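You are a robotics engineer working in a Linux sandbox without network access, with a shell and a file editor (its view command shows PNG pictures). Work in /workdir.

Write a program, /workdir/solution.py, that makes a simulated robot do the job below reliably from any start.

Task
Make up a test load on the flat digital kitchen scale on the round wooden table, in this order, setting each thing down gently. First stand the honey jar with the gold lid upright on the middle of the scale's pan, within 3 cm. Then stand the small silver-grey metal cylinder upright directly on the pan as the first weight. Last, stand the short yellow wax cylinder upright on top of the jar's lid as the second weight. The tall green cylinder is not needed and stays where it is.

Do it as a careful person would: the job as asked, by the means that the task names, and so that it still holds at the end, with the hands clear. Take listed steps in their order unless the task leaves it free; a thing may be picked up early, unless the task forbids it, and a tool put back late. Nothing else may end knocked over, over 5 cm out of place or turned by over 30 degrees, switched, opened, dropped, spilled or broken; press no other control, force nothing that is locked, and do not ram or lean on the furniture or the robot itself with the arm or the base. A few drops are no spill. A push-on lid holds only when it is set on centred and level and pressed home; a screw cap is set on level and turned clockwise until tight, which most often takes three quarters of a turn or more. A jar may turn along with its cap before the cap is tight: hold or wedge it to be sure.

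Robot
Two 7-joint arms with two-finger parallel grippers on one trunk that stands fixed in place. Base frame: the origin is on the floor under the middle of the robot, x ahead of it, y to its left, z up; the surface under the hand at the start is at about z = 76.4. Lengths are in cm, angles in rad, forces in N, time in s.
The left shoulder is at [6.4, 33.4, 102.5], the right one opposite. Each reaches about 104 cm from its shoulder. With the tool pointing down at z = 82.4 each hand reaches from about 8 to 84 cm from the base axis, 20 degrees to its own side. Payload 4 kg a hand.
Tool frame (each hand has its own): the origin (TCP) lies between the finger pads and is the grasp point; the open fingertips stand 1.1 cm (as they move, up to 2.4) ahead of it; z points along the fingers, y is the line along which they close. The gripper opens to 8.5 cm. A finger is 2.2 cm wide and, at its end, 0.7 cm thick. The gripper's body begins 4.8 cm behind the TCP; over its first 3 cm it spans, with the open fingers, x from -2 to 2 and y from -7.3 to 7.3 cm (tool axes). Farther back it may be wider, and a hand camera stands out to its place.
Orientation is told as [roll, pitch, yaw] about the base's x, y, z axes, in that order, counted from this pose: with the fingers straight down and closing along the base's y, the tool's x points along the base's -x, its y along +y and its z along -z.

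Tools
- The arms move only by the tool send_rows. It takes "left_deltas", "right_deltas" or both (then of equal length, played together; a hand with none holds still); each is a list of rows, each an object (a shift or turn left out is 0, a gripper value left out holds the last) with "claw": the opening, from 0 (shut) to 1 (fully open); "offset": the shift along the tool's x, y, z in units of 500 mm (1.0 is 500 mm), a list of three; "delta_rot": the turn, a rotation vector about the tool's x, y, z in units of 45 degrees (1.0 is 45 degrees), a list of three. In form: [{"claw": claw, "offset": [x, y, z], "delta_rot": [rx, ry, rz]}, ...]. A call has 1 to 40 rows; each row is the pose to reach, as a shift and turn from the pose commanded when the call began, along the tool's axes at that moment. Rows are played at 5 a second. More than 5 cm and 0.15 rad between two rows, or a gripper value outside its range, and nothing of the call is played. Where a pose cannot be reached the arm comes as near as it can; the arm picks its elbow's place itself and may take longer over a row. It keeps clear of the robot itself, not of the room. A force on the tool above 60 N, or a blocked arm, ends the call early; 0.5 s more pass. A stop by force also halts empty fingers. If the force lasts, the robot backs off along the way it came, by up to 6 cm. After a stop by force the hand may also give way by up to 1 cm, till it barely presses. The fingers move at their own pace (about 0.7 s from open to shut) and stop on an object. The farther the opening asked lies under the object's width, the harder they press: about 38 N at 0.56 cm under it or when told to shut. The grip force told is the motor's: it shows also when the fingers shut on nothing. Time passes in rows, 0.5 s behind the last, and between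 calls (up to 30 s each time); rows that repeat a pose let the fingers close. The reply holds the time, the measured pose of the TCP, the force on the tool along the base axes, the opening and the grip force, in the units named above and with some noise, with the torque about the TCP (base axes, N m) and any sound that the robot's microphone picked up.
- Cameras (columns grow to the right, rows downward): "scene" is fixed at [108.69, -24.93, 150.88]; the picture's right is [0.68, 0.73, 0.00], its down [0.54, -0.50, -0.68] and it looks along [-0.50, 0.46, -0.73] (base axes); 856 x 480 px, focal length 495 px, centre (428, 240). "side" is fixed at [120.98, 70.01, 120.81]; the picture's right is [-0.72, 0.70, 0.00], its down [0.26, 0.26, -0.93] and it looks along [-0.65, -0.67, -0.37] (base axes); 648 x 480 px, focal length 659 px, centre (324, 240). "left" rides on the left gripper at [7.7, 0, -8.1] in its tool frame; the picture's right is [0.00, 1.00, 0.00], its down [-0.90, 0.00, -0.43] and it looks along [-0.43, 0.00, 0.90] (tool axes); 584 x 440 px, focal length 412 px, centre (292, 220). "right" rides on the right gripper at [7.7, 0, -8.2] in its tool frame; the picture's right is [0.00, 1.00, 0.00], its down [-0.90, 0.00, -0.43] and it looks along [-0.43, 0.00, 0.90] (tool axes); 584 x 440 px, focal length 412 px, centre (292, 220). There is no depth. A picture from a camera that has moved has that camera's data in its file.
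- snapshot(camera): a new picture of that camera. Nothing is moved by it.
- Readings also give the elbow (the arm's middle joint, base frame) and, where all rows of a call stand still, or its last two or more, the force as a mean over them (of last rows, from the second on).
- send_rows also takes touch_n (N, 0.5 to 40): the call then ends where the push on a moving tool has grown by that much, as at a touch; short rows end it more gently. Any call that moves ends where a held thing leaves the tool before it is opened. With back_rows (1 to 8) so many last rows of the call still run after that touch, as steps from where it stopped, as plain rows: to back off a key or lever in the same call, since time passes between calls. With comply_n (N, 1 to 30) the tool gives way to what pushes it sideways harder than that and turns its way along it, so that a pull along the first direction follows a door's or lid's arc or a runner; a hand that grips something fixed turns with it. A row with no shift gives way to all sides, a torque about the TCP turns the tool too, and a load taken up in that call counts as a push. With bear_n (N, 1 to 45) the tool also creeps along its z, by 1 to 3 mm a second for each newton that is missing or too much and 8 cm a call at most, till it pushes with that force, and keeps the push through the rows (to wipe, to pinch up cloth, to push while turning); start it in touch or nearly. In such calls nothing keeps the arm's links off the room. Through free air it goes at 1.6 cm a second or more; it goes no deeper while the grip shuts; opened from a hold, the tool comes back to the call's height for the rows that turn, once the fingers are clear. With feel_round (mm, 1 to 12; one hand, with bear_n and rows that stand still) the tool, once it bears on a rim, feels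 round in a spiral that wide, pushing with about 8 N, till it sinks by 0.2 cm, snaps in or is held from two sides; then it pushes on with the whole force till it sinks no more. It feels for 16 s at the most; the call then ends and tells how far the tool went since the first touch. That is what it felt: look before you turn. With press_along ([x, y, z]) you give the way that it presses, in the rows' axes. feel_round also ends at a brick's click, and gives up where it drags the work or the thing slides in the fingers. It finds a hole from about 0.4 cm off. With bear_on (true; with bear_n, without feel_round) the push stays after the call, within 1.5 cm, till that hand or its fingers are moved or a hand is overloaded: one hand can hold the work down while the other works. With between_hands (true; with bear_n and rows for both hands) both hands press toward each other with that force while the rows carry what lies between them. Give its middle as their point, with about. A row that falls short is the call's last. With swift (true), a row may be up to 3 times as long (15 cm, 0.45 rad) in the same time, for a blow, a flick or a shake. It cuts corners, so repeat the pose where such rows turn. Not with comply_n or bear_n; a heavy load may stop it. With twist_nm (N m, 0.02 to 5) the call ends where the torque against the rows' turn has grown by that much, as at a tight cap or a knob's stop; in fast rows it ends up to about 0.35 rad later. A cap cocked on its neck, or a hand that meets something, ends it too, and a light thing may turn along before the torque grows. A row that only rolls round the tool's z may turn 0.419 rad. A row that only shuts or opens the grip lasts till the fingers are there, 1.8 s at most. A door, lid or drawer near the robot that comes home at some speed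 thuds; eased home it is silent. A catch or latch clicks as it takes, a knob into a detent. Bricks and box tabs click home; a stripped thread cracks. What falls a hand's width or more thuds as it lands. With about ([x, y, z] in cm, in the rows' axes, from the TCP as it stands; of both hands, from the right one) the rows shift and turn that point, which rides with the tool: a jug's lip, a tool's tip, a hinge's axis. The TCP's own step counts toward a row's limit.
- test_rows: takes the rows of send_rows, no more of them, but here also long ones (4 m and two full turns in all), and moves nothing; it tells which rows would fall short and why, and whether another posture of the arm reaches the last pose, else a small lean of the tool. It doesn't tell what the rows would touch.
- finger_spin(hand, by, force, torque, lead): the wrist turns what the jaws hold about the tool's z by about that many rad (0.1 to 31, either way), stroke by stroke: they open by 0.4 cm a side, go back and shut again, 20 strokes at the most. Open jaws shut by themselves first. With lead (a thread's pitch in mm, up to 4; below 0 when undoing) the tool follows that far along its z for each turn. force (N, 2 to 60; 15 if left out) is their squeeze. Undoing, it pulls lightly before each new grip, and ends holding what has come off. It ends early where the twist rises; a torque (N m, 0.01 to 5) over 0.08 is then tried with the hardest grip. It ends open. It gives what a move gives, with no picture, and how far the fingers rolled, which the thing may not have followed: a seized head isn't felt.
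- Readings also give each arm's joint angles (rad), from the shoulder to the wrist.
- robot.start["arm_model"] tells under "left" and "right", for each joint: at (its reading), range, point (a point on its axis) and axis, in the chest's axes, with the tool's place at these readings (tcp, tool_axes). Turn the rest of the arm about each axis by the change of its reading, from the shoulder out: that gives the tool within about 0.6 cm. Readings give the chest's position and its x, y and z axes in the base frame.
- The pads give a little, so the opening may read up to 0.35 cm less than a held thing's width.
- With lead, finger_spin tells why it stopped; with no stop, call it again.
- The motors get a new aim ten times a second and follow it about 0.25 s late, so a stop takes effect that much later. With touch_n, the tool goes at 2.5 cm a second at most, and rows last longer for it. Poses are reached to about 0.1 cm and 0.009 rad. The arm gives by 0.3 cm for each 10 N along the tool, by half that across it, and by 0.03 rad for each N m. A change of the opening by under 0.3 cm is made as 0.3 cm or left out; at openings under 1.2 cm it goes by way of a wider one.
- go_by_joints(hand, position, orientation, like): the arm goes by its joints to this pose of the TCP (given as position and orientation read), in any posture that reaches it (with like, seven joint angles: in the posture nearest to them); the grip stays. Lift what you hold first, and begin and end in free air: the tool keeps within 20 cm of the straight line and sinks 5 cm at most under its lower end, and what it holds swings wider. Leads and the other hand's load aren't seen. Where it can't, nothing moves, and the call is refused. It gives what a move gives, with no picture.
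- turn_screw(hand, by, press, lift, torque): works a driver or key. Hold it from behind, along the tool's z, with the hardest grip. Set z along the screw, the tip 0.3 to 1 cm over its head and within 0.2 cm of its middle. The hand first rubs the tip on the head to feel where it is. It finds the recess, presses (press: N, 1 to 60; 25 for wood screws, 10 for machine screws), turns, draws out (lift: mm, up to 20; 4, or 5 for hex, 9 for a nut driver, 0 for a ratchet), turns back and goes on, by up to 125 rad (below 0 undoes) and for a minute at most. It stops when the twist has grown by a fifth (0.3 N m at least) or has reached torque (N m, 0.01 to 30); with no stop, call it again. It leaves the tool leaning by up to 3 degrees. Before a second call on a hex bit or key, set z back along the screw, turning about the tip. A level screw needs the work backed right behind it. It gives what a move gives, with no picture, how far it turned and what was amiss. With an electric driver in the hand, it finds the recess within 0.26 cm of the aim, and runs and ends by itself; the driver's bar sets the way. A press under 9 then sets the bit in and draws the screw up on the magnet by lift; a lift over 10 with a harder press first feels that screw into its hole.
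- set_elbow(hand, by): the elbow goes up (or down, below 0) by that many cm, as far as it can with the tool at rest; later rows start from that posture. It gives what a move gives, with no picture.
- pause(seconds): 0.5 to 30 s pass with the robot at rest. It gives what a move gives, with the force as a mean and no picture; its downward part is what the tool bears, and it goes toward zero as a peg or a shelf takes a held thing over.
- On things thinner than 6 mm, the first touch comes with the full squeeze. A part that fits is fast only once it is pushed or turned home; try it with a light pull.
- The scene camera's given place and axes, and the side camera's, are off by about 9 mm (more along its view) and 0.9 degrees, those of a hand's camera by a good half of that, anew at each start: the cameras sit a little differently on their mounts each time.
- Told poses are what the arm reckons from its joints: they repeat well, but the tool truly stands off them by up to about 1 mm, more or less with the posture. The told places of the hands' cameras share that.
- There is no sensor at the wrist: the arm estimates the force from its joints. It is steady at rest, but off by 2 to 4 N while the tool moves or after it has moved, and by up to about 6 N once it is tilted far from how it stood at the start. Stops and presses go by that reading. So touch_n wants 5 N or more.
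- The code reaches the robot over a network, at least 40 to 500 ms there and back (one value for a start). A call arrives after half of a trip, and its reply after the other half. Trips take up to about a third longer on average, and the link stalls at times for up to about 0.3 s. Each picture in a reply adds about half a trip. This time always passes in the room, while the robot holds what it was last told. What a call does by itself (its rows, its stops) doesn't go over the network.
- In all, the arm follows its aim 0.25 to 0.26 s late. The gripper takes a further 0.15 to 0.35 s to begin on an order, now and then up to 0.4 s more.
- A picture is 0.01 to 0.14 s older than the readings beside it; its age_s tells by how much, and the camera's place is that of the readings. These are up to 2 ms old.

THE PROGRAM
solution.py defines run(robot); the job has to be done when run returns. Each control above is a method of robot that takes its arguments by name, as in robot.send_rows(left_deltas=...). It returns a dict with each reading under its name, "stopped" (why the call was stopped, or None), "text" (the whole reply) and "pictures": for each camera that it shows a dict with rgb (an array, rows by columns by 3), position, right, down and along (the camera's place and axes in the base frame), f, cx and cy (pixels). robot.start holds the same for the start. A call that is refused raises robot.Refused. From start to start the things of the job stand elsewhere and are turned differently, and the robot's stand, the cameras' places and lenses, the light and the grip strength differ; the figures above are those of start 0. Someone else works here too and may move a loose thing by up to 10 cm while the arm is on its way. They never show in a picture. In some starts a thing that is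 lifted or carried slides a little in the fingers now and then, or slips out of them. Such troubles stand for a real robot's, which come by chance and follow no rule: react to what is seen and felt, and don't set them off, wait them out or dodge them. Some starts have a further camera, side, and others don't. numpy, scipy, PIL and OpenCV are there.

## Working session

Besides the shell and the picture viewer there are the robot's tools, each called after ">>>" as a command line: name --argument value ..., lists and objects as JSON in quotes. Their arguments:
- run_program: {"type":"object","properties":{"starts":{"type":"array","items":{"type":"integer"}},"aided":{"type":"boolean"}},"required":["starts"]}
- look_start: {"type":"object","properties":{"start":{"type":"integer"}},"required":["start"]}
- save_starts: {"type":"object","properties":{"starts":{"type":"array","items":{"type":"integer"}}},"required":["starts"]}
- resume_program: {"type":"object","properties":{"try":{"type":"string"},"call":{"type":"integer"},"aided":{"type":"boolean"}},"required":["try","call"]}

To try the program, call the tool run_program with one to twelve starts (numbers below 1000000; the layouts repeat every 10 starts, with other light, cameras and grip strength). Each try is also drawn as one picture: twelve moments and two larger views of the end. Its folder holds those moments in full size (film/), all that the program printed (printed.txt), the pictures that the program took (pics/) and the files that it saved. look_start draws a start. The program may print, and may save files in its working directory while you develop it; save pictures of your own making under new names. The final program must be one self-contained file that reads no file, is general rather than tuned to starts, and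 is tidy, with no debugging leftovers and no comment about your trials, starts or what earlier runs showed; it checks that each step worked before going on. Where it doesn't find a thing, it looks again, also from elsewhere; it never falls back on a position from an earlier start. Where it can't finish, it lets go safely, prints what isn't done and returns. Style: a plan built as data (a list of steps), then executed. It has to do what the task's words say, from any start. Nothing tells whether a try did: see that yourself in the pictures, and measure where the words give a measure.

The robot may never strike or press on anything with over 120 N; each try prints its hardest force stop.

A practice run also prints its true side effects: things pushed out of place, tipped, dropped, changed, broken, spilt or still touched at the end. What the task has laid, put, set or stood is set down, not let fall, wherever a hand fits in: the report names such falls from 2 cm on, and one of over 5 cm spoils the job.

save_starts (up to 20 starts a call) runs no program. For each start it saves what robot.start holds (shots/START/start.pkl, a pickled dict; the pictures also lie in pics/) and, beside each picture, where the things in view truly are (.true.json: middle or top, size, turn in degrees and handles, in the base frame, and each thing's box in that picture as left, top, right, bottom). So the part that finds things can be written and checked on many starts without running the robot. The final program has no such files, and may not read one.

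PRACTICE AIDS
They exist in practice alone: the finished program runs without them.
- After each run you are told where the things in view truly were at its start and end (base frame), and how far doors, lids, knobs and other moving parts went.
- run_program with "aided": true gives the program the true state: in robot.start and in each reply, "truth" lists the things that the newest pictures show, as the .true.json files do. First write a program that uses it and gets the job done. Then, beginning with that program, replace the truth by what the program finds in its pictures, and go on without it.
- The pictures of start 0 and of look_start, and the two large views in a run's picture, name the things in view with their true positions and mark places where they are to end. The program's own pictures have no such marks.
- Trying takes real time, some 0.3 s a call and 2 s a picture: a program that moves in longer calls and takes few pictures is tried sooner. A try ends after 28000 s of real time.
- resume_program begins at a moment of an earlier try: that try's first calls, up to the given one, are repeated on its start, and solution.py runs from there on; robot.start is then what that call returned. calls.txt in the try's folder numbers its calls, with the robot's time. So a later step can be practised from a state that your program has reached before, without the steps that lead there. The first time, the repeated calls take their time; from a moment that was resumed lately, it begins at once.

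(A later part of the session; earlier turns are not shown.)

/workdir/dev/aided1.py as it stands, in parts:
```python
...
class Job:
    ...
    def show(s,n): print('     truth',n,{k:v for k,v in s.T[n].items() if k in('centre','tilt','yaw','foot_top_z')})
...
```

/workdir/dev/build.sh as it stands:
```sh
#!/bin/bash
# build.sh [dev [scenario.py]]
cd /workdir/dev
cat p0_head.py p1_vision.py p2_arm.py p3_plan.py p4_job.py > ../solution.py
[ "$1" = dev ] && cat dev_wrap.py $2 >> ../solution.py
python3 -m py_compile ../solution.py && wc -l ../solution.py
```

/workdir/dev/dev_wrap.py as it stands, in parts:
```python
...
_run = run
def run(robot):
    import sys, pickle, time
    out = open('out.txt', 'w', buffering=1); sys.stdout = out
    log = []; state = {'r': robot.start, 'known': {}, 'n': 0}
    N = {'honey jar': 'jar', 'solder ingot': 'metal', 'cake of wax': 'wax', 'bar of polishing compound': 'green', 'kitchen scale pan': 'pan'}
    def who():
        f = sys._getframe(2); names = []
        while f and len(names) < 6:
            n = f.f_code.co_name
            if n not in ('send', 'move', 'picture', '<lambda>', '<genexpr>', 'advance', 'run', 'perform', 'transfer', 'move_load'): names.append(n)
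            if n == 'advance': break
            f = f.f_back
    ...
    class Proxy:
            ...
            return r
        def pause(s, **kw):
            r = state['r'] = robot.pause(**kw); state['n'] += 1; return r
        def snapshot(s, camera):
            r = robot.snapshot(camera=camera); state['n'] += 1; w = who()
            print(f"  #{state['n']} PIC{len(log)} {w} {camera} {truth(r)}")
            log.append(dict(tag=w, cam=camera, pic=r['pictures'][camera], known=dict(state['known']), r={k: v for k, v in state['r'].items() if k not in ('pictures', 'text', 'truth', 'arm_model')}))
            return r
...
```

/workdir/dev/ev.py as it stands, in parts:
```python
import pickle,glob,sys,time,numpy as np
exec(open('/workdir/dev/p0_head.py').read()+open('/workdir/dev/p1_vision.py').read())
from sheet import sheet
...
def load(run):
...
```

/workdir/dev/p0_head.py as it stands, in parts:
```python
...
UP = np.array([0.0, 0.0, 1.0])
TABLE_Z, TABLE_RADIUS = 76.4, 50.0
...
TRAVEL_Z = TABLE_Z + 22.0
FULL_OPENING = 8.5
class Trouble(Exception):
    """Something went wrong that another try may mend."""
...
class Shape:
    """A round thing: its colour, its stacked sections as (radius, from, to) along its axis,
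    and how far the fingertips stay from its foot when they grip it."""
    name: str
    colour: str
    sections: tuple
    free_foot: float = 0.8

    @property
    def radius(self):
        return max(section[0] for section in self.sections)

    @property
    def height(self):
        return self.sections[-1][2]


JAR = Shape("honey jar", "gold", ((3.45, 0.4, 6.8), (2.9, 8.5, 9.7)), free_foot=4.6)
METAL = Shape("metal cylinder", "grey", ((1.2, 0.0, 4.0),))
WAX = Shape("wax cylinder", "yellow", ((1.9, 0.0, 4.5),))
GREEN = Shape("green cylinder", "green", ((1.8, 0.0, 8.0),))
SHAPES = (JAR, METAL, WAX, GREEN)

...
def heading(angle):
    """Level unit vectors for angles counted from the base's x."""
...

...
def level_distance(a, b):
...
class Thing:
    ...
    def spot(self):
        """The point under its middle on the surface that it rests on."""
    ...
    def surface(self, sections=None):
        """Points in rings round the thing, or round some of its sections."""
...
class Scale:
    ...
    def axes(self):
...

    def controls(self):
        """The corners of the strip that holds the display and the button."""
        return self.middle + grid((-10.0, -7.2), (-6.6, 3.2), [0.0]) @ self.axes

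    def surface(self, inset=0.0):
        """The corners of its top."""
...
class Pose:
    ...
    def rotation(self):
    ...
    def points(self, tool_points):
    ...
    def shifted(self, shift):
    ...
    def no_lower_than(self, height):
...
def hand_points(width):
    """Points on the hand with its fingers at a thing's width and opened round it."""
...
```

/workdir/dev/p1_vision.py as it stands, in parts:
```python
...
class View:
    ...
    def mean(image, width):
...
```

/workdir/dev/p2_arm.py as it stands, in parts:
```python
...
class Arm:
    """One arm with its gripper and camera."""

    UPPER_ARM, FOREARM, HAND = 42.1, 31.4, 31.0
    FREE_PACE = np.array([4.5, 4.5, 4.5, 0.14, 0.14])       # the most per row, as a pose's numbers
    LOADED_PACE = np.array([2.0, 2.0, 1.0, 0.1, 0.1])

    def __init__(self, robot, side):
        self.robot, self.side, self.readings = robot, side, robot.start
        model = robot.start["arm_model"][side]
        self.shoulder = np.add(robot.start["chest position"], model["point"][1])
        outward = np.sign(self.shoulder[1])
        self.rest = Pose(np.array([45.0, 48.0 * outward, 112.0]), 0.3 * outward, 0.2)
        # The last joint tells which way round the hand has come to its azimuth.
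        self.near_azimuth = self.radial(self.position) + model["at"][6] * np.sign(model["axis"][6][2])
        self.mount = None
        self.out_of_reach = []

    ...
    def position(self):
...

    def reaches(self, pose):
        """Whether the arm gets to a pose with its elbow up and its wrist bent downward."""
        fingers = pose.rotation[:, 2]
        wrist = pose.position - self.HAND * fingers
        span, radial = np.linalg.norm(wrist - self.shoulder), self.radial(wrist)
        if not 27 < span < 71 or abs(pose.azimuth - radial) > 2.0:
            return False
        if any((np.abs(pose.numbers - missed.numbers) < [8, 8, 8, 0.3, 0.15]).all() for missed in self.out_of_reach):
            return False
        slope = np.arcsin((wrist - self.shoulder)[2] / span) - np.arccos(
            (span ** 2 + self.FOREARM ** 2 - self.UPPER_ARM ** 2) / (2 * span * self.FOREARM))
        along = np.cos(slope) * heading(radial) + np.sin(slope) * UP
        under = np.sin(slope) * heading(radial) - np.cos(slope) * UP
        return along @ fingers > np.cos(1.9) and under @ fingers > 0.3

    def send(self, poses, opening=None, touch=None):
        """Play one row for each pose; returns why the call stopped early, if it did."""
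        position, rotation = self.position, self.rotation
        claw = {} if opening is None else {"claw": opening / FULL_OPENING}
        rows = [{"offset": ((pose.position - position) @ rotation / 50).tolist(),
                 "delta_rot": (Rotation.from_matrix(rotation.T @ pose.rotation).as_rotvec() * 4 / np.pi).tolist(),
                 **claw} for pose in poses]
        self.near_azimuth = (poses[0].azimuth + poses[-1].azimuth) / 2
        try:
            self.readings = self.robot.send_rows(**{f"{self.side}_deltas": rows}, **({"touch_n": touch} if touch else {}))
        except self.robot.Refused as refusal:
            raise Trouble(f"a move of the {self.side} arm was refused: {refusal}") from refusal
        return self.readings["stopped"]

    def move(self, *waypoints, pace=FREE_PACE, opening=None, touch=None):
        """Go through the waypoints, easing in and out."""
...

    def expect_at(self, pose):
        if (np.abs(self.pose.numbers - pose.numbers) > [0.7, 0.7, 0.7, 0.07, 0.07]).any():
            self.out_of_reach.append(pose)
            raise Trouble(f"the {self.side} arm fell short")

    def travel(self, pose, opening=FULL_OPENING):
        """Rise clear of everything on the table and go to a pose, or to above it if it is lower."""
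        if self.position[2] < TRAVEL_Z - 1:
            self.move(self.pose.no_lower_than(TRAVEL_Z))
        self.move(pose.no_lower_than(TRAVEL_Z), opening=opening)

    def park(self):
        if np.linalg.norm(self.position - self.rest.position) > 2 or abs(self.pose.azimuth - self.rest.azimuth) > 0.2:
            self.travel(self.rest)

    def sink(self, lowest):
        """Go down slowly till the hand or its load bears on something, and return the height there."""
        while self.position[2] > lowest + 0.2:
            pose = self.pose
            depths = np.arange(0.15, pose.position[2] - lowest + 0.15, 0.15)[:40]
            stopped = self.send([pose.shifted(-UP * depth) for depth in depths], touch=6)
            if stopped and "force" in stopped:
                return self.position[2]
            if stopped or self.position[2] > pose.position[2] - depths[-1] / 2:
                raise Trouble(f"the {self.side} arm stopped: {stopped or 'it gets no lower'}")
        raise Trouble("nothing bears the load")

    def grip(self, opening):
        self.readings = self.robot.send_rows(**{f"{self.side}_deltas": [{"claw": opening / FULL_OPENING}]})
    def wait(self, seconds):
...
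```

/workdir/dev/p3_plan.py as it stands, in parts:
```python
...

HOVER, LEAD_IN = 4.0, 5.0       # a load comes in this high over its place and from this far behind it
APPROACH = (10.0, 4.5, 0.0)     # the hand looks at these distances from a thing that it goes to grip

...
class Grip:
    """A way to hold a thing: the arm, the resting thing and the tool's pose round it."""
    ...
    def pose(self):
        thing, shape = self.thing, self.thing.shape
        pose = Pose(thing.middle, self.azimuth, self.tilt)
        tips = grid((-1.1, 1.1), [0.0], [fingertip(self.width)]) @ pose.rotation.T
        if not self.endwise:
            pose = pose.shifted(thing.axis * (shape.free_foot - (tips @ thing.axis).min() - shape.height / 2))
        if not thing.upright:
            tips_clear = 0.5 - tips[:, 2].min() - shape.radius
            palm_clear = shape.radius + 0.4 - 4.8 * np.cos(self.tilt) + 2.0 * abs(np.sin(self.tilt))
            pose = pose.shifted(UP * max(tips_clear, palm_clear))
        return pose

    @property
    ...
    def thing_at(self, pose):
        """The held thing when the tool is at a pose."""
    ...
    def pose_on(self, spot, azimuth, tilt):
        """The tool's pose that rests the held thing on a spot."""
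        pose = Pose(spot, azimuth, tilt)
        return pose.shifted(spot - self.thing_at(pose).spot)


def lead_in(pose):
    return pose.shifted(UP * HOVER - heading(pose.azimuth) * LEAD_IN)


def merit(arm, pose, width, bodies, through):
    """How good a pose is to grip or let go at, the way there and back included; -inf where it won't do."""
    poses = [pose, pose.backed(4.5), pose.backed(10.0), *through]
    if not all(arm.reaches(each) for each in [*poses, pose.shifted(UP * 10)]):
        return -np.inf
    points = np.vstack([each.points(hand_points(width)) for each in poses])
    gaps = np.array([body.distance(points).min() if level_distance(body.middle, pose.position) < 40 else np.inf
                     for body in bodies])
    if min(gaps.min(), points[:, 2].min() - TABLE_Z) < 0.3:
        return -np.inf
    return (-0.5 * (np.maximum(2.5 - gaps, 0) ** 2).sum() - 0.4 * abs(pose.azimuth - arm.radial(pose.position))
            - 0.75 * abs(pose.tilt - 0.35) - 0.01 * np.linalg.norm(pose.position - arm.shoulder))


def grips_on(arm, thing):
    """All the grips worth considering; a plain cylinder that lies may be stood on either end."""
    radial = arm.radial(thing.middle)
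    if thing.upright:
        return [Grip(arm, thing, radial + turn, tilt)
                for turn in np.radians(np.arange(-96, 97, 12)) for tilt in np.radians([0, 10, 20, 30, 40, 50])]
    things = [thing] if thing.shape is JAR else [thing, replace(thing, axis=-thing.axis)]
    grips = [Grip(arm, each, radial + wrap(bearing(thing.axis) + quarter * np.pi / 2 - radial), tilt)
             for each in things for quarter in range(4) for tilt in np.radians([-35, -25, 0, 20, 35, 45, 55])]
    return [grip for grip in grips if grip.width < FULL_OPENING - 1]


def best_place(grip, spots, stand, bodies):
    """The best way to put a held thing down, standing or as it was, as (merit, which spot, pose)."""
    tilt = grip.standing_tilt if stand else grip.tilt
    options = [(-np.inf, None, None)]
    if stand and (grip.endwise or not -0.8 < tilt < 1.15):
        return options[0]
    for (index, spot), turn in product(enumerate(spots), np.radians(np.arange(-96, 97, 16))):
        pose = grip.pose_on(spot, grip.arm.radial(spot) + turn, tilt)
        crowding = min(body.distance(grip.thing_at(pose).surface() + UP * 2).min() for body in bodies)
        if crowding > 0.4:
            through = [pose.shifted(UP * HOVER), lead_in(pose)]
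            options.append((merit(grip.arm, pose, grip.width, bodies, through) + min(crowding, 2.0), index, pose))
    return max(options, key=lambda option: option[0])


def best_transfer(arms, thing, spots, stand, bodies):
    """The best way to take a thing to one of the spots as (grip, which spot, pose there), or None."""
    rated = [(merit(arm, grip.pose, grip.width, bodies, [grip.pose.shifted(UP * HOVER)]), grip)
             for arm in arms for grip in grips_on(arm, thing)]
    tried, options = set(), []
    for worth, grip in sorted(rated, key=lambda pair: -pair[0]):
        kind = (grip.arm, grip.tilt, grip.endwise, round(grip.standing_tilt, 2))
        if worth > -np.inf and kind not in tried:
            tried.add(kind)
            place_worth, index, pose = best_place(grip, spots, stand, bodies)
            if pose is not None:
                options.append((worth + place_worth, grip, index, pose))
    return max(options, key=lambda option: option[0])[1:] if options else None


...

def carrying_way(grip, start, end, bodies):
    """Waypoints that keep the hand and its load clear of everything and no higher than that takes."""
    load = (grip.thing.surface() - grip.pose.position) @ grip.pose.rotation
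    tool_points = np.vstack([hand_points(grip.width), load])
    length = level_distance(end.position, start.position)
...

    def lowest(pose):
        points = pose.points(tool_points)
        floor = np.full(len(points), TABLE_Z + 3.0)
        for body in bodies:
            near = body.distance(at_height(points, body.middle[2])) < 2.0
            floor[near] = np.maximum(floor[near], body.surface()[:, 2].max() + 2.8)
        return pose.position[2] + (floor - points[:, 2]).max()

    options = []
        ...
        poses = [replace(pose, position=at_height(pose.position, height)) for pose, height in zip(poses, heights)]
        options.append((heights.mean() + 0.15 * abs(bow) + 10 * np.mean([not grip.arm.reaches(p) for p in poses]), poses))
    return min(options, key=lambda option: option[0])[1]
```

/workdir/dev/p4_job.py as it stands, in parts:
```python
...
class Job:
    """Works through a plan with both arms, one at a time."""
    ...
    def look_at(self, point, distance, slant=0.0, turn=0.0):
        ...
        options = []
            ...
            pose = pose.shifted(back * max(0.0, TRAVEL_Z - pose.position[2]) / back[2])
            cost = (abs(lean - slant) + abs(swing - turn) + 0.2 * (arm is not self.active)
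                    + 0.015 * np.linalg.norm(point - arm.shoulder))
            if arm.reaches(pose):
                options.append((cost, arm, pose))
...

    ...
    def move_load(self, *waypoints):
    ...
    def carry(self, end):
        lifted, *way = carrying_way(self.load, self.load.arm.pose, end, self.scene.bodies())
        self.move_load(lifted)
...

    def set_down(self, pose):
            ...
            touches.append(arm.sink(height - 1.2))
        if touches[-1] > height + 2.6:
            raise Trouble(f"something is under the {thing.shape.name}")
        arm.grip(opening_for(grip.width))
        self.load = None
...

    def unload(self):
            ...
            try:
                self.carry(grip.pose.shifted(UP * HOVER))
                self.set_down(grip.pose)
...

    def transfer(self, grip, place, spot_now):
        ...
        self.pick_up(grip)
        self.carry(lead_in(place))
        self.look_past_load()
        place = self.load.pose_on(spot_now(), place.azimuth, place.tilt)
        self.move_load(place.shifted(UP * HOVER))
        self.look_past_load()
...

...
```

```bash
cd /workdir && sed -e 's/ F=\[[^]]*\]//' -e 's/  */ /g' runs/009_start1/out.txt | cut -c1-200
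```

```text
 #1 8.4 travel<park<scenario l n=39 p=[45.07, 48.02, 111.97] w=8.53 q=[-0.4, 0.1, 0.0, 1.5, -0.0, 1.3, 0.1] 
 #2 16.8 travel<park<scenario r n=39 p=[45.1, -47.97, 112.02] w=8.53 q=[-0.8, 0.1, -0.5, 1.5, 0.1, 1.3, 0.0] 
== turn 0 tilt 60
 #3 23.5 go<scenario<<module> r n=30 p=[80.1, -10.08, 100.12] w=8.53 q=[0.2, 1.1, -0.5, 0.4, 0.5, 1.4, -0.1] 
 want (80, -10, 100, 0, 20) err [ 0.1 -0.08 0.12 0. -0. ] elbow [41.9, -26.01, 123.19]
 #4 26.8 go<scenario<<module> r n=10 p=[90.02, -4.11, 98.03] w=8.53 q=[0.3, 0.9, -0.1, 1.1, 0.8, 0.1, -0.7] 
 want (90, -4, 98, 0, 60) err [ 0.02 -0.11 0.03 -0. 0.01] elbow [38.7, -23.9, 127.4]
 #5 29.8 go<scenario<<module> r n=8 p=[98.95, -0.96, 92.08] w=8.53 q=[0.2, 1.3, -0.5, 0.4, 0.8, 0.4, -0.3] 
 want (99, -1, 92, 0, 60) err [-0.05 0.04 0.08 -0. 0. ] elbow [45.8, -23.71, 112.4]
 #6 31.3 go<scenario<<module> r n=5 p=[89.99, -4.08, 91.99] w=8.53 q=[0.3, 1.0, 0.0, 1.1, 0.7, -0.1, -0.7] 
 want (90, -4, 92, 0, 60) err [-0.01 -0.08 -0.01 0. -0.01] elbow [39.8, -21.41, 124.72]
 #7 34.5 go<scenario<<module> r n=13 p=[66.03, 0.13, 95.95] w=8.53 q=[0.8, 0.6, 0.5, 1.9, 0.4, -0.5, -0.6] 
 want (66, 0, 96, 0, 60) err [ 0.03 0.13 -0.05 -0. 0. ] elbow [23.19, -14.6, 136.2]
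 #8 36.4 go<scenario<<module> r n=6 p=[60.0, -5.01, 99.06] w=8.53 q=[0.9, 0.4, 0.6, 2.2, 0.4, -0.5, -0.5] 
 want (60, -5, 99, 0, 60) err [ 0. -0.01 0.06 0. -0. ] elbow [18.3, -18.99, 140.19]
 #9 39.5 go<scenario<<module> r n=10 p=[59.99, 0.07, 105.94] w=8.53 q=[0.2, 0.5, -0.7, 1.4, 0.5, 0.9, -0.3] 
 want (60, 0, 106, 0, 30) err [-0.01 0.07 -0.06 -0.01 0. ] elbow [26.0, -30.6, 139.4]
== turn 0.3 tilt 60
 #10 42.9 go<scenario<<module> r n=14 p=[80.04, -10.04, 99.94] w=8.53 q=[0.2, 1.1, -0.5, 0.4, 0.5, 1.4, -0.1] 
 want (80, -10, 100, 0, 20) err [ 0.04 -0.04 -0.06 0.01 -0. ] elbow [41.7, -25.99, 123.59]
 #11 45.6 go<scenario<<module> r n=10 p=[89.99, -4.03, 97.97] w=8.53 q=[0.3, 0.9, -0.1, 1.1, 0.7, 0.1, -0.6] 
 want (90, -4, 98, 0, 60) err [-0.01 -0.03 -0.03 -0. -0. ] elbow [38.8, -24.11, 127.3]
 #12 47.9 go<scenario<<module> r n=8 p=[99.03, -1.02, 92.0] w=8.53 q=[0.2, 1.3, -0.5, 0.4, 0.7, 0.4, -0.3] 
 want (99, -1, 92, 0, 60) err [ 0.03 -0.02 0. -0. -0. ] elbow [45.8, -23.52, 112.19]
 #13 50.2 go<scenario<<module> r n=5 p=[90.04, -4.0, 92.06] w=8.53 q=[0.4, 1.0, 0.1, 1.1, 0.7, -0.1, -0.7] 
 want (90, -4, 92, 0, 60) err [ 0.04 0. 0.06 -0. -0. ] elbow [39.61, -20.81, 124.71]
 #14 53.6 go<scenario<<module> r n=14 p=[65.99, 0.06, 95.84] w=8.53 q=[0.3, 0.6, 0.0, 1.9, 0.9, -0.5, -0.6] 
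 want (66, 0, 96, 0.3, 60) err [-0.01 0.06 -0.16 0. 0. ] elbow [29.69, -25.71, 136.41]
 #15 55.4 go<scenario<<module> r n=6 p=[59.96, -4.97, 99.08] w=8.53 q=[0.3, 0.4, 0.0, 2.1, 0.9, -0.6, -0.6] 
 want (60, -5, 99, 0.3, 60) err [-0.04 0.03 0.08 -0. -0.01] elbow [23.59, -28.4, 140.39]
 #16 59.3 go<scenario<<module> r n=10 p=[60.01, -0.02, 105.94] w=8.53 q=[1.0, 0.5, 0.8, 1.4, 2.6, -0.9, -2.7] 
 want (60, 0, 106, 0, 30) err [ 0.01 -0.02 -0.06 0. 0. ] elbow [16.92, -15.49, 139.2]
== turn -0.5 tilt 68
 #17 63.5 go<scenario<<module> r n=14 p=[79.98, -10.04, 100.14] w=8.53 q=[0.4, 1.0, 0.8, 0.4, 2.4, -1.4, -3.0] 
 want (80, -10, 100, 0, 20) err [-0.02 -0.04 0.14 -0. 0. ] elbow [39.3, -17.71, 123.19]
 #18 67.0 go<scenario<<module> r n=11 p=[89.99, -4.02, 97.97] w=8.53 q=[0.1, 1.0, -0.6, 1.2, 2.4, 0.3, -2.0] 
 want (90, -4, 98, 0, 68) err [-0.01 -0.02 -0.03 -0. -0. ] elbow [42.01, -31.81, 124.29]
 #19 70.0 go<scenario<<module> r n=8 p=[99.02, -1.03, 91.77] w=8.53 q=[0.4, 1.3, 0.2, 0.7, 1.8, -0.1, -1.9] 
 want (99, -1, 92, 0, 68) err [ 0.02 -0.03 -0.23 0. 0. ] elbow [43.79, -18.91, 114.6]
 #20 72.0 go<scenario<<module> r n=5 p=[89.99, -4.05, 92.21] w=8.53 q=[-0.0, 1.2, -0.8, 1.2, 2.6, 0.5, -1.9] 
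 want (90, -4, 92, 0, 68) err [-0.01 -0.05 0.21 0. 0. ] elbow [44.91, -34.69, 118.51]
 #21 75.4 go<scenario<<module> r n=14 p=[65.97, 0.09, 95.93] w=8.53 q=[0.3, 1.0, -0.9, 1.8, 2.2, 1.4, -2.2] 
 want (66, 0, 96, -0.5, 68) err [-0.03 0.09 -0.07 0. 0. ] elbow [39.21, -24.7, 127.11]
 #22 77.7 go<scenario<<module> r n=5 p=[60.06, -4.89, 99.11] w=8.53 q=[0.2, 0.8, -1.0, 2.0, 2.1, 1.4, -2.3] 
 want (60, -5, 99, -0.5, 68) err [ 0.06 0.11 0.11 -0. -0. ] elbow [35.69, -27.31, 131.79]
 #23 80.8 go<scenario<<module> r n=12 p=[59.96, -0.02, 106.0] w=8.53 q=[-0.1, 0.8, -1.4, 1.4, 1.1, 1.1, -0.7] 
 want (60, 0, 106, 0, 30) err [-0.04 -0.02 0. 0.01 0. ] elbow [34.91, -37.39, 132.7]
== turn 0.8 tilt 68
 #24 85.0 go<scenario<<module> r n=14 p=[80.01, -10.17, 100.15] w=8.53 q=[0.1, 1.1, -1.1, 0.4, 1.1, 1.5, -0.2] 
 want (80, -10, 100, 0, 20) err [ 0.01 -0.17 0.15 -0.01 -0. ] elbow [43.59, -28.39, 120.9]
 #25 88.0 go<scenario<<module> r n=11 p=[89.96, -4.03, 98.03] w=8.53 q=[-0.1, 1.2, -1.0, 1.2, 2.3, 0.5, -1.6] 
 want (90, -4, 98, 0, 68) err [-0.04 -0.03 0.03 -0. 0. ] elbow [44.11, -36.6, 119.9]
 #26 90.1 go<scenario<<module> r n=8 p=[98.98, -0.95, 91.9] w=8.53 q=[0.1, 1.4, -0.8, 0.6, 1.9, 0.3, -1.1] 
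 want (99, -1, 92, 0, 68) err [-0.02 0.05 -0.1 0. 0. ] elbow [46.9, -28.09, 110.91]
 #27 92.5 go<scenario<<module> r n=5 p=[90.06, -3.94, 91.99] w=8.53 q=[-0.1, 1.3, -1.0, 1.2, 2.5, 0.5, -1.7] 
 want (90, -4, 92, 0, 68) err [ 0.06 0.06 -0.01 0. -0. ] elbow [45.7, -36.5, 116.01]
 #28 96.5 go<scenario<<module> r n=17 p=[66.0, -0.01, 96.06] w=8.53 q=[-0.4, 1.2, -1.1, 1.5, 2.6, -0.4, -1.4] 
 want (66, 0, 96, 0.8, 68) err [ 0. -0.01 0.06 -0. 0.01] elbow [40.21, -50.09, 120.1]
 #29 98.1 go<scenario<<module> r n=5 p=[60.0, -4.92, 99.0] w=8.53 q=[-0.6, 1.1, -1.2, 1.8, 2.6, -0.3, -1.3] 
 want (60, -5, 99, 0.8, 68) err [ 0. 0.08 0. -0. -0. ] elbow [34.73, -55.4, 123.6]
 #30 101.5 go<scenario<<module> r n=13 p=[59.95, -0.04, 106.01] w=8.53 q=[0.9, 0.4, 0.5, 1.4, 2.8, -0.8, -2.9] 
 want (60, 0, 106, 0, 30) err [-0.05 -0.04 0.01 -0. 0. ] elbow [18.3, -19.29, 140.34]
```

```bash
cd /workdir && python3 - <<'EOF'
import re
def sub(path, old, new, count=1):
    s = open(path).read()
    assert s.count(old) >= 1, (path, old)
    open(path, 'w').write(s.replace(old, new) if count == 0 else s.replace(old, new, count))

A, P, J, H = 'dev/p2_arm.py', 'dev/p3_plan.py', 'dev/p4_job.py', 'dev/p0_head.py'
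sub(H, '''        return self.sections[-1][2]

''', '''        return self.sections[-1][2]

    @property
    def hover(self):
        """How high it is carried over things: about as far as it can slide in the fingers."""
        return min(self.height - self.free_foot, 4.5)

''')
sub(H, '''    def controls(self):''', '''    @property
    def button(self):
        return self.middle + np.array(self.BUTTON) @ self.axes[:2]

    def controls(self):''')
s = open(A).read()
old = s[s.index('    def reaches(self, pose):'):s.index('    def send(self')]
sub(A, old, '''    def strain(self, pose):
        """How awkward a pose is with the elbow up: 0 at ease, infinite out of reach, and in between
        at full stretch, with the wrist bent upward, or where the arm fell short before."""
        fingers = pose.rotation[:, 2]
        wrist = pose.position - self.HAND * fingers
        span, radial = np.linalg.norm(wrist - self.shoulder), self.radial(wrist)
        if not 27 < span < 72.9 or abs(pose.azimuth - radial) > 2.0:
            return np.inf
        slope = np.arcsin((wrist - self.shoulder)[2] / span) - np.arccos(
            (span ** 2 + self.FOREARM ** 2 - self.UPPER_ARM ** 2) / (2 * span * self.FOREARM))
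        along = np.cos(slope) * heading(radial) + np.sin(slope) * UP
        under = np.sin(slope) * heading(radial) - np.cos(slope) * UP
        if along @ fingers < np.cos(1.9):
            return np.inf
        misses = sum((np.abs(pose.numbers - missed.numbers) < [8, 8, 8, 0.3, 0.15]).all() for missed in self.missed)
        return max(0.0, span - 71) + 2.0 * (under @ fingers < 0.3) + 3.0 * misses

''')
sub(A, "self.out_of_reach = []", "self.missed = []")
sub(A, '''    def expect_at(self, pose):
        if (np.abs(self.pose.numbers - pose.numbers) > [0.7, 0.7, 0.7, 0.07, 0.07]).any():
            self.out_of_reach.append(pose)
            raise Trouble(f"the {self.side} arm fell short")
''', '''    def expect_at(self, pose):
        """Check that a pose is reached; under a new load the arm takes a moment to get there."""
        for seconds in (0.0, 0.5, 1.5):
            if seconds:
                self.wait(seconds)
            if (np.abs(self.pose.numbers - pose.numbers) < [0.7, 0.7, 0.7, 0.07, 0.07]).all():
                return
        self.missed.append(pose)
        raise Trouble(f"the {self.side} arm fell short")
''')
s = open(A).read()
old = s[s.index('    def travel(self'):s.index('    def sink(self')]
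sub(A, old, '''    def travel(self, pose, opening=FULL_OPENING):
        """Rise clear of everything on the table and go to a pose, or to above it if it is lower."""
        if self.position[2] < TRAVEL_Z - 1:
            self.move(self.pose.no_lower_than(TRAVEL_Z))
        if self.wrist_wound:
            self.move(self.rest)
            self.unwind()
        self.move(pose.no_lower_than(TRAVEL_Z), opening=opening)

    def unwind(self):
        """Take the plain posture for the present pose."""
        try:
            self.readings = self.robot.go_by_joints(
                hand=self.side, position=self.readings[f"{self.side}_position"],
                orientation=self.readings[f"{self.side}_orientation"], like=self.PLAIN_POSTURE)
        except self.robot.Refused as refusal:
            print(f"The {self.side} arm keeps its posture:", refusal)

    def park(self):
        if np.linalg.norm(self.position - self.rest.position) > 2 or abs(self.pose.azimuth - self.rest.azimuth) > 0.2:
            self.travel(self.rest)

''')
sub(A, '''    @property
    def pose(self):''', '''    @property
    def wrist_wound(self):
        """Whether the wrist is turned over or bent backward, so that its joints soon reach their limits."""
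        turn, bend = self.readings[f"{self.side}_joint angles"][4:6]
        return abs(turn) > 2.0 or bend < 0

    @property
    def pose(self):''')
sub(A, '''    FREE_PACE =''', '''    PLAIN_POSTURE = [0.0, 0.1, 0.0, 1.5, 0.0, 1.3, 0.0]
    FREE_PACE =''')

sub(P, '''HOVER, LEAD_IN = 4.0, 5.0       # a load comes in this high over its place and from this far behind it
''', '''LEAD_IN = 5.0                   # a load comes in over its place from this far behind it
''')
sub(P, '''        if not thing.upright:
            tips_clear = 0.5 - tips[:, 2].min() - shape.radius
            palm_clear = shape.radius + 0.4 - 4.8 * np.cos(self.tilt) + 2.0 * abs(np.sin(self.tilt))
            pose = pose.shifted(UP * max(tips_clear, palm_clear))
        return pose
''', '''        floor_clear = thing.spot[2] + 0.5 - pose.points(hand_points(self.width))[:, 2].min()
        palm_clear = shape.radius + 0.4 - 4.8 * np.cos(self.tilt) + 2.0 * abs(np.sin(self.tilt))
        return pose.shifted(UP * max(floor_clear, 0.0 if thing.upright else palm_clear))
''')
sub(P, '''        return pose.shifted(spot - self.thing_at(pose).spot)


def lead_in(pose):
    return pose.shifted(UP * HOVER - heading(pose.azimuth) * LEAD_IN)
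''', '''        return pose.shifted(spot - self.thing_at(pose).spot)

    def above(self, pose, behind=0.0):
        """The tool's pose with the held thing hovering over where a pose rests it, or behind that."""
        return pose.shifted(UP * self.thing.shape.hover - heading(pose.azimuth) * behind)
''')
sub(P, '''    if not all(arm.reaches(each) for each in [*poses, pose.shifted(UP * 10)]):
        return -np.inf
''', '''    strain = max(map(arm.strain, poses))
    if strain == np.inf:
        return -np.inf
''')
sub(P, '''            - 0.75 * abs(pose.tilt - 0.35) - 0.01 * np.linalg.norm(pose.position - arm.shoulder))''',
       '''            - 0.75 * abs(pose.tilt - 0.35) - 0.01 * np.linalg.norm(pose.position - arm.shoulder) - strain)''')
sub(P, '''        return [Grip(arm, thing, radial + turn, tilt)
                for turn in np.radians(np.arange(-96, 97, 12)) for tilt in np.radians([0, 10, 20, 30, 40, 50])]''',
       '''        return [Grip(arm, thing, radial + turn, tilt) for turn in np.radians(np.arange(-96, 97, 12))
                for tilt in np.radians([0, 10, 20, 30, 40, 50, 58, 65])]''')
sub(P, "through = [pose.shifted(UP * HOVER), lead_in(pose)]", "through = [grip.above(pose), grip.above(pose, LEAD_IN)]")
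sub(P, "[grip.pose.shifted(UP * HOVER)]", "[grip.above(grip.pose)]")
sub(P, '''def carrying_way(grip, start, end, bodies):
    """Waypoints that keep the hand and its load clear of everything and no higher than that takes."""
''', '''def carrying_way(grip, start, end, scene):
    """Waypoints that keep the hand and its load clear of everything and no higher than that takes.
    The way bows round what is tall, and round the scale's button."""
    shape, bodies = grip.thing.shape, scene.bodies()
''')
sub(P, '''        floor = np.full(len(points), TABLE_Z + 3.0)
''', '''        floor = np.full(len(points), TABLE_Z)
''')
sub(P, '''body.surface()[:, 2].max() + 2.8)
        return pose.position[2] + (floor - points[:, 2]).max()''', '''body.surface()[:, 2].max())
        return pose.position[2] + (floor - points[:, 2]).max() + shape.hover''')
sub(P, '''        options.append((heights.mean() + 0.15 * abs(bow) + 10 * np.mean([not grip.arm.reaches(p) for p in poses]), poses))''',
'''        strain = np.mean([min(grip.arm.strain(pose), 10.0) for pose in poses])
        over_button = sum(level_distance(pose.position, scene.scale.button) < shape.radius + 2.5 for pose in poses)
        options.append((heights.mean() + 0.15 * abs(bow) + strain + 0.6 * over_button, poses))''')

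sub(J, '''            cost = (abs(lean - slant) + abs(swing - turn) + 0.2 * (arm is not self.active)
                    + 0.015 * np.linalg.norm(point - arm.shoulder))
            if arm.reaches(pose):''', '''            cost = (abs(lean - slant) + abs(swing - turn) + 0.2 * (arm is not self.active)
                    + 0.015 * np.linalg.norm(point - arm.shoulder) + arm.strain(pose))
            if cost < np.inf:''')
sub(J, "self.load.arm.pose, end, self.scene.bodies())", "self.load.arm.pose, end, self.scene)")
sub(J, '''        if touches[-1] > height + 2.6:
            raise Trouble(f"something is under the {thing.shape.name}")
''', '')
sub(J, "self.carry(grip.pose.shifted(UP * HOVER))", "self.carry(grip.above(grip.pose))")
sub(J, "self.carry(lead_in(place))", "self.carry(self.load.above(place, LEAD_IN))")
sub(J, "self.move_load(place.shifted(UP * HOVER))", "self.move_load(self.load.above(place))")

sub('dev/dev_wrap.py', '''        def pause(s, **kw):
            r = state['r'] = robot.pause(**kw); state['n'] += 1; return r
''', '''        def pause(s, **kw):
            r = state['r'] = robot.pause(**kw); state['n'] += 1; print(f"  #{state['n']} pause {kw}"); return r
        def go_by_joints(s, **kw):
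            r = state['r'] = robot.go_by_joints(**kw); state['n'] += 1; h = kw['hand']
            print(f"  #{state['n']} {r['time_s']:6.1f} BYJOINTS {h[0]} p={r[h+'_position']} q={np.round(r[h+'_joint angles'],1).tolist()} {r['stopped'] or ''}"); return r
''')
sub('dev/dev_wrap.py', "    log = []; state", "    np.set_printoptions(suppress=True)\n    log = []; state")
EOF
grep -n "HOVER\|reaches\|lead_in" dev/p[0-4]_[hvapj]*.py; dev/build.sh dev
cat > dev/show.sh <<'EOF'
#!/bin/bash
# show.sh run  -> compact log
sed -e 's/; the commanded pose.*//' -e 's/the force on the tool changed by as much as was asked/TOUCH/' -e 's/ F=\[[^]]*\]//' -e 's/np.float64//g; s/array//g' -e 's/  */ /g' /workdir/runs/$1/out.txt | cut -c1-200
EOF
chmod +x dev/show.sh; cat dev/rep.py
```

```text
1330 ../solution.py
import sys,glob,re
for d in sorted(glob.glob(f'/workdir/runs/{sys.argv[1]}_*'),key=lambda d:int(d.split('start')[-1])):
    t=open(d+'/out.txt').read().splitlines()
    print(d.split('/')[-1],' | '.join(l[:70].replace('Step: stand the ','>').split(' on ')[0] for l in t if not l.startswith(' ')), ' mounts',re.findall(r'mount .* q=(\S+)','\n'.join(t)))
```

>>> run_program --starts '[0,3,5,9]' --aided true

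```text
start 0: the program ran to its end; ended at 176 s after 76 calls; force stops 0; side effects: none; picture: runs/010_start0/film.png
truly, at the start (base frame, cm): honey jar middle [86.6, 38.6, 81.2], turned 20.0 degrees; kitchen scale pan top [66.8, 14.9, 78.2], turned -90.0 degrees; solder ingot middle [75.5, -5.7, 78.4], turned 109.0 degrees; cake of wax middle [89.1, 0.2, 78.6], turned 48.0 degrees; lid middle [86.6, 38.6, 85.6], turned 20.0 degrees; kitchen scale tare button middle [56.4, 9.4, 78.3], slid to -0.0 (shut 0.0, open 0.2); kitchen scale middle [65.0, 14.9, 77.3], turned -90.0 degrees
truly, at the end (base frame, cm): honey jar middle [67.0, 14.6, 83.0], turned -1.0 degrees; kitchen scale pan top [66.8, 14.9, 78.2], turned -90.0 degrees; solder ingot middle [62.1, 19.0, 80.2], turned 91.0 degrees; cake of wax middle [67.0, 14.4, 90.4], turned 49.0 degrees; lid middle [67.0, 14.6, 87.4], turned -1.0 degrees
truly, parts that move: kitchen scale tare button slides from 0 (shut) to 2 (open) mm: -0 at the start, -0 to -0 on the way, -0 at the end

start 3: the program ran to its end; ended at 218 s after 101 calls; force stops 0; side effects: none; picture: runs/010_start3/film.png
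truly, at the start (base frame, cm): honey jar middle [94.1, 27.4, 81.2], turned -109.0 degrees; kitchen scale pan top [74.6, 0.0, 78.2], turned -90.0 degrees; solder ingot middle [72.4, -38.9, 78.4], turned 157.0 degrees; cake of wax middle [66.2, -27.5, 78.6], turned 106.0 degrees; lid middle [94.1, 27.4, 85.6], turned -109.0 degrees; kitchen scale tare button middle [64.2, -5.5, 78.3], slid to -0.0 (shut 0.0, open 0.2)
truly, at the end (base frame, cm): honey jar middle [74.5, -0.5, 83.0], turned -165.0 degrees; kitchen scale pan top [74.6, 0.0, 78.2], turned -90.0 degrees; solder ingot middle [69.8, -4.4, 80.2], turned -159.0 degrees; cake of wax middle [74.4, -0.4, 90.4], turned 125.0 degrees; lid middle [74.5, -0.5, 87.4], turned -165.0 degrees
truly, parts that move: kitchen scale tare button slides from 0 (shut) to 2 (open) mm: -0 at the start, -0 to -0 on the way, -0 at the end

start 5: the program ran to its end; ended at 167 s after 72 calls; force stops 0; side effects: none; picture: runs/010_start5/film.png
truly, at the start (base frame, cm): honey jar middle [57.6, 22.2, 81.2], turned -21.0 degrees; kitchen scale pan top [62.2, 0.0, 78.2], turned -90.0 degrees; solder ingot middle [64.1, -25.5, 78.4], turned -7.0 degrees; cake of wax middle [66.7, -19.6, 78.6], turned 60.0 degrees; lid middle [57.6, 22.2, 85.6], turned -21.0 degrees; kitchen scale tare button middle [51.8, -5.5, 78.3], slid to -0.0 (shut 0.0, open 0.2); kitchen scale middle [60.4, 0.0, 77.3], turned -90.0 degrees
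truly, at the end (base frame, cm): honey jar middle [62.6, -0.1, 83.0], turned -15.0 degrees; kitchen scale pan top [62.2, 0.0, 78.2], turned -90.0 degrees; solder ingot middle [57.7, -4.5, 80.2], turned -20.0 degrees; cake of wax middle [62.7, -0.2, 90.4], turned 77.0 degrees; lid middle [62.6, -0.1, 87.4], turned -15.0 degrees
truly, parts that move: kitchen scale tare button slides from 0 (shut) to 2 (open) mm: -0 at the start, -0 to -0 on the way, -0 at the end

start 9: the program ran to its end; ended at 176 s after 75 calls; force stops 0; side effects: none; picture: runs/010_start9/film.png
truly, at the start (base frame, cm): honey jar middle [53.6, 5.7, 81.2], turned 92.0 degrees; kitchen scale pan top [72.0, 0.0, 78.2], turned -90.0 degrees; solder ingot middle [42.9, -12.7, 78.4], turned -42.0 degrees; cake of wax middle [57.0, -16.7, 78.6], turned 60.0 degrees; lid middle [53.6, 5.7, 85.6], turned 92.0 degrees; kitchen scale tare button middle [61.6, -5.5, 78.3], slid to -0.0 (shut 0.0, open 0.2)
truly, at the end (base frame, cm): honey jar middle [71.8, 0.1, 83.0], turned 100.0 degrees; kitchen scale pan top [72.0, 0.0, 78.2], turned -90.0 degrees; solder ingot middle [67.4, -4.5, 80.2], turned -26.0 degrees; cake of wax middle [71.8, 0.1, 90.4], turned 78.0 degrees; lid middle [71.8, 0.1, 87.4], turned 100.0 degrees
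truly, parts that move: kitchen scale tare button slides from 0 (shut) to 2 (open) mm: -0 at the start, -0 to -0 on the way, -0 at the end
```

```bash
cd /workdir && python3 dev/rep.py 010; dev/show.sh 010_start0 | sed -n '/^Step: stand the wax/,$p' | grep -v refit | head -50
```

```text
010_start0 >honey jar | >metal cylinder | >wax cylinder  mounts ['0.92', '0.89']
010_start3 >honey jar | Trouble: the left arm stopped: stopped in row 7 (left hand): the held  | >honey jar | >metal cylinder | >wax cylinder  mounts ['0.91', '0.85', '0.87']
010_start5 >honey jar | >metal cylinder | >wax cylinder  mounts ['0.92', '0.89']
010_start9 >honey jar | >metal cylinder | >wax cylinder  mounts ['0.93', '0.94']
Step: stand the wax cylinder on the jar's lid
 plan 0.3s ('right', ([89.02, -0.21, 79.66, 0.38, 0.7 ]), 0, ([66.83, 14.37, 91.16, 0.39, 0.7 ]))
 #56 125.6 travel<park<take l n=15 p=[44.93, 47.98, 111.99] w=8.51 q=[0.1, 0.1, 0.5, 1.6, -0.1, 1.3, 0.1] 
 #57 130.8 travel<pick_up r n=23 p=[83.03, -2.62, 98.4] w=5.85 q=[0.3, 0.9, -0.1, 0.9, 0.1, 0.6, -0.0] 
 #58 135.8 pick_up r n=4 p=[83.1, -2.63, 87.24] w=5.81 q=[0.4, 1.0, -0.0, 1.1, 0.1, 0.4, -0.0] 
 #59 PIC18 look<pick_up right 
 #60 138.7 pick_up r n=2 p=[86.23, -0.92, 83.14] w=5.85 q=[0.4, 1.1, -0.0, 0.9, 0.1, 0.4, -0.0] 
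 #61 PIC19 look<pick_up right 
 #62 141.3 pick_up r n=2 p=[88.94, 0.22, 79.71] w=5.85 q=[0.4, 1.3, -0.1, 0.7, 0.1, 0.5, -0.0] 
 #63 PIC20 look<pick_up right 
 #64 143.3 grip<pick_up r n=1 p=[88.92, 0.2, 79.68] w=3.74 q=[0.4, 1.3, -0.1, 0.7, 0.1, 0.5, -0.0] 
 #65 145.2 carry r n=6 p=[88.92, 0.22, 83.29] w=3.74 q=[0.4, 1.2, -0.0, 0.7, 0.1, 0.6, -0.0] 
 #66 152.3 carry r n=33 p=[62.2, 12.36, 94.96] w=3.74 q=[1.0, 0.7, 0.3, 1.4, 0.1, 0.4, -0.5] 
 #67 PIC21 look<look_past_load right wax=[62.3, 12.4, 93.9] t0
 #68 153.9 r n=4 p=[66.89, 14.38, 94.91] w=3.74 q=[0.9, 0.8, 0.3, 1.2, 0.1, 0.5, -0.4] 
 #69 PIC22 look<look_past_load right wax=[67.0, 14.5, 93.9] t0
 #70 160.2 sink<set_down r n=33 p=[66.88, 14.36, 91.45] w=3.74 q=[0.9, 0.8, 0.3, 1.3, 0.1, 0.4, -0.5] stopped in row 28 (right hand): TOUCH
 #71 161.5 grip<set_down r n=1 p=[66.88, 14.36, 91.44] w=5.81 q=[0.9, 0.8, 0.3, 1.3, 0.1, 0.4, -0.5] 
 #72 163.5 set_down r n=7 p=[62.09, 12.43, 97.49] w=5.81 q=[1.0, 0.7, 0.3, 1.4, 0.1, 0.4, -0.5] 
 #73 168.8 travel<park<take r n=24 p=[44.77, -47.97, 112.18] w=8.47 q=[0.2, 0.1, 0.7, 1.6, -0.1, 1.3, 0.2] 
 #74 172.4 travel<look_at<inspect l n=15 p=[60.36, 16.52, 104.68] w=8.51 q=[0.4, 0.3, 0.1, 1.7, -0.1, 0.6, 0.1] 
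 #75 PIC23 look<look_at<inspect left wax=[67.0, 14.4, 90.4] t0
 rescale (([66.59, 14.65, 78.2 ]), (0.98))
 #76 176.4 travel<park<finish l n=15 p=[44.97, 47.94, 112.05] w=8.51 q=[0.0, 0.1, 0.4, 1.5, -0.1, 1.3, 0.1] 
```

View /workdir/runs/010_start0/film.png

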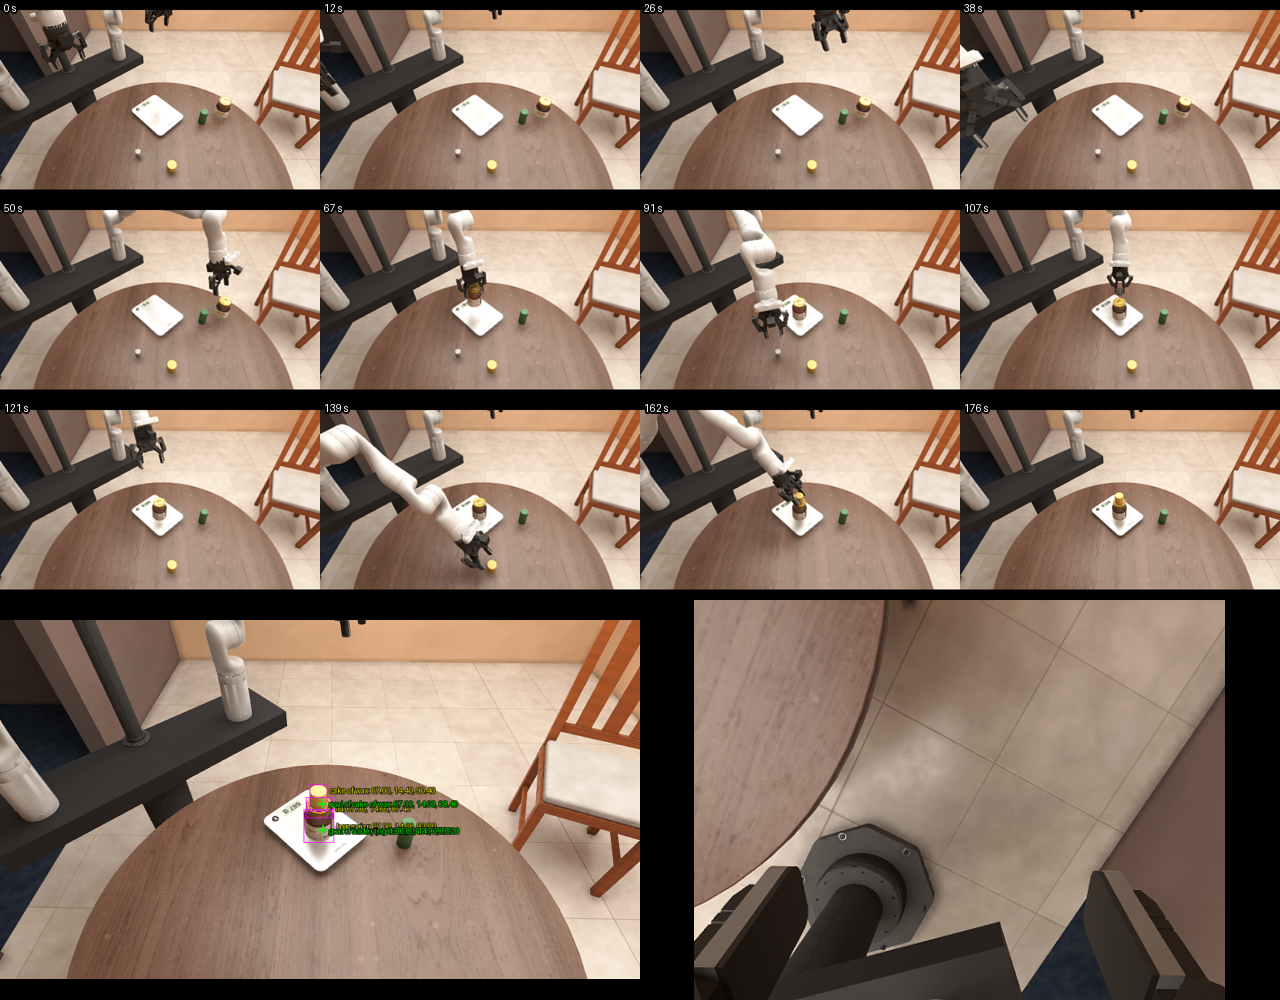

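```bash
cd /workdir && python3 - <<'EOF'
import pickle
m = pickle.load(open('shots/0/start.pkl','rb'))['arm_model']
for s in m: print(s, m[s]['point'][1], m[s]['axis'][6], m[s]['at'])
EOF
cat > dev/s_resume.py <<'EOF'

def scenario(robot):
    print('has arm_model', 'arm_model' in robot.start)
    init = Job.__init__
    def patched(self, robot):
        init(self, robot); self.set_by_hand = {JAR, METAL}
        for a in self.arms: print(a.side, a.pose.numbers, a.near_azimuth)
    Job.__init__ = patched
    _run(robot)
EOF
dev/build.sh dev s_resume.py
```

```text
left [6.38, 33.38, 0.0] [0.0014, 0.0003, -1.0] [0.79046, 0.36268, 1.18647, 1.42733, -0.33528, 1.57149, -2.76984]
right [6.17, -33.51, 0.0] [0.0009, -0.0002, 1.0] [0.31416, 0.37437, -0.36512, 1.23238, 0.1302, 1.55806, 2.48413]
1339 ../solution.py
```

>>> resume_program --try "007_start0" --call 63 --aided true

```text
start 0: the program ran to its end; ended at 266 s after 53 calls; force stops 0; side effects: none; picture: runs/011_start0/film.png
truly, at the start (base frame, cm): honey jar middle [86.6, 38.6, 81.2], turned 20.0 degrees; kitchen scale pan top [66.8, 14.9, 78.2], turned -90.0 degrees; solder ingot middle [75.5, -5.7, 78.4], turned 109.0 degrees; cake of wax middle [89.1, 0.2, 78.6], turned 48.0 degrees; lid middle [86.6, 38.6, 85.6], turned 20.0 degrees; kitchen scale tare button middle [56.4, 9.4, 78.3], slid to -0.0 (shut 0.0, open 0.2); kitchen scale middle [65.0, 14.9, 77.3], turned -90.0 degrees
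truly, at the end (base frame, cm): honey jar middle [66.7, 14.4, 83.0], turned -45.0 degrees; kitchen scale pan top [66.8, 14.9, 78.2], turned -90.0 degrees; solder ingot middle [62.1, 19.1, 80.2], turned 92.0 degrees; cake of wax middle [66.7, 14.3, 90.4], turned 6.0 degrees; lid middle [66.7, 14.4, 87.4], turned -45.0 degrees
truly, parts that move: kitchen scale tare button slides from 0 (shut) to 2 (open) mm: -0 at the start, -0 to -0 on the way, -0 at the end
```

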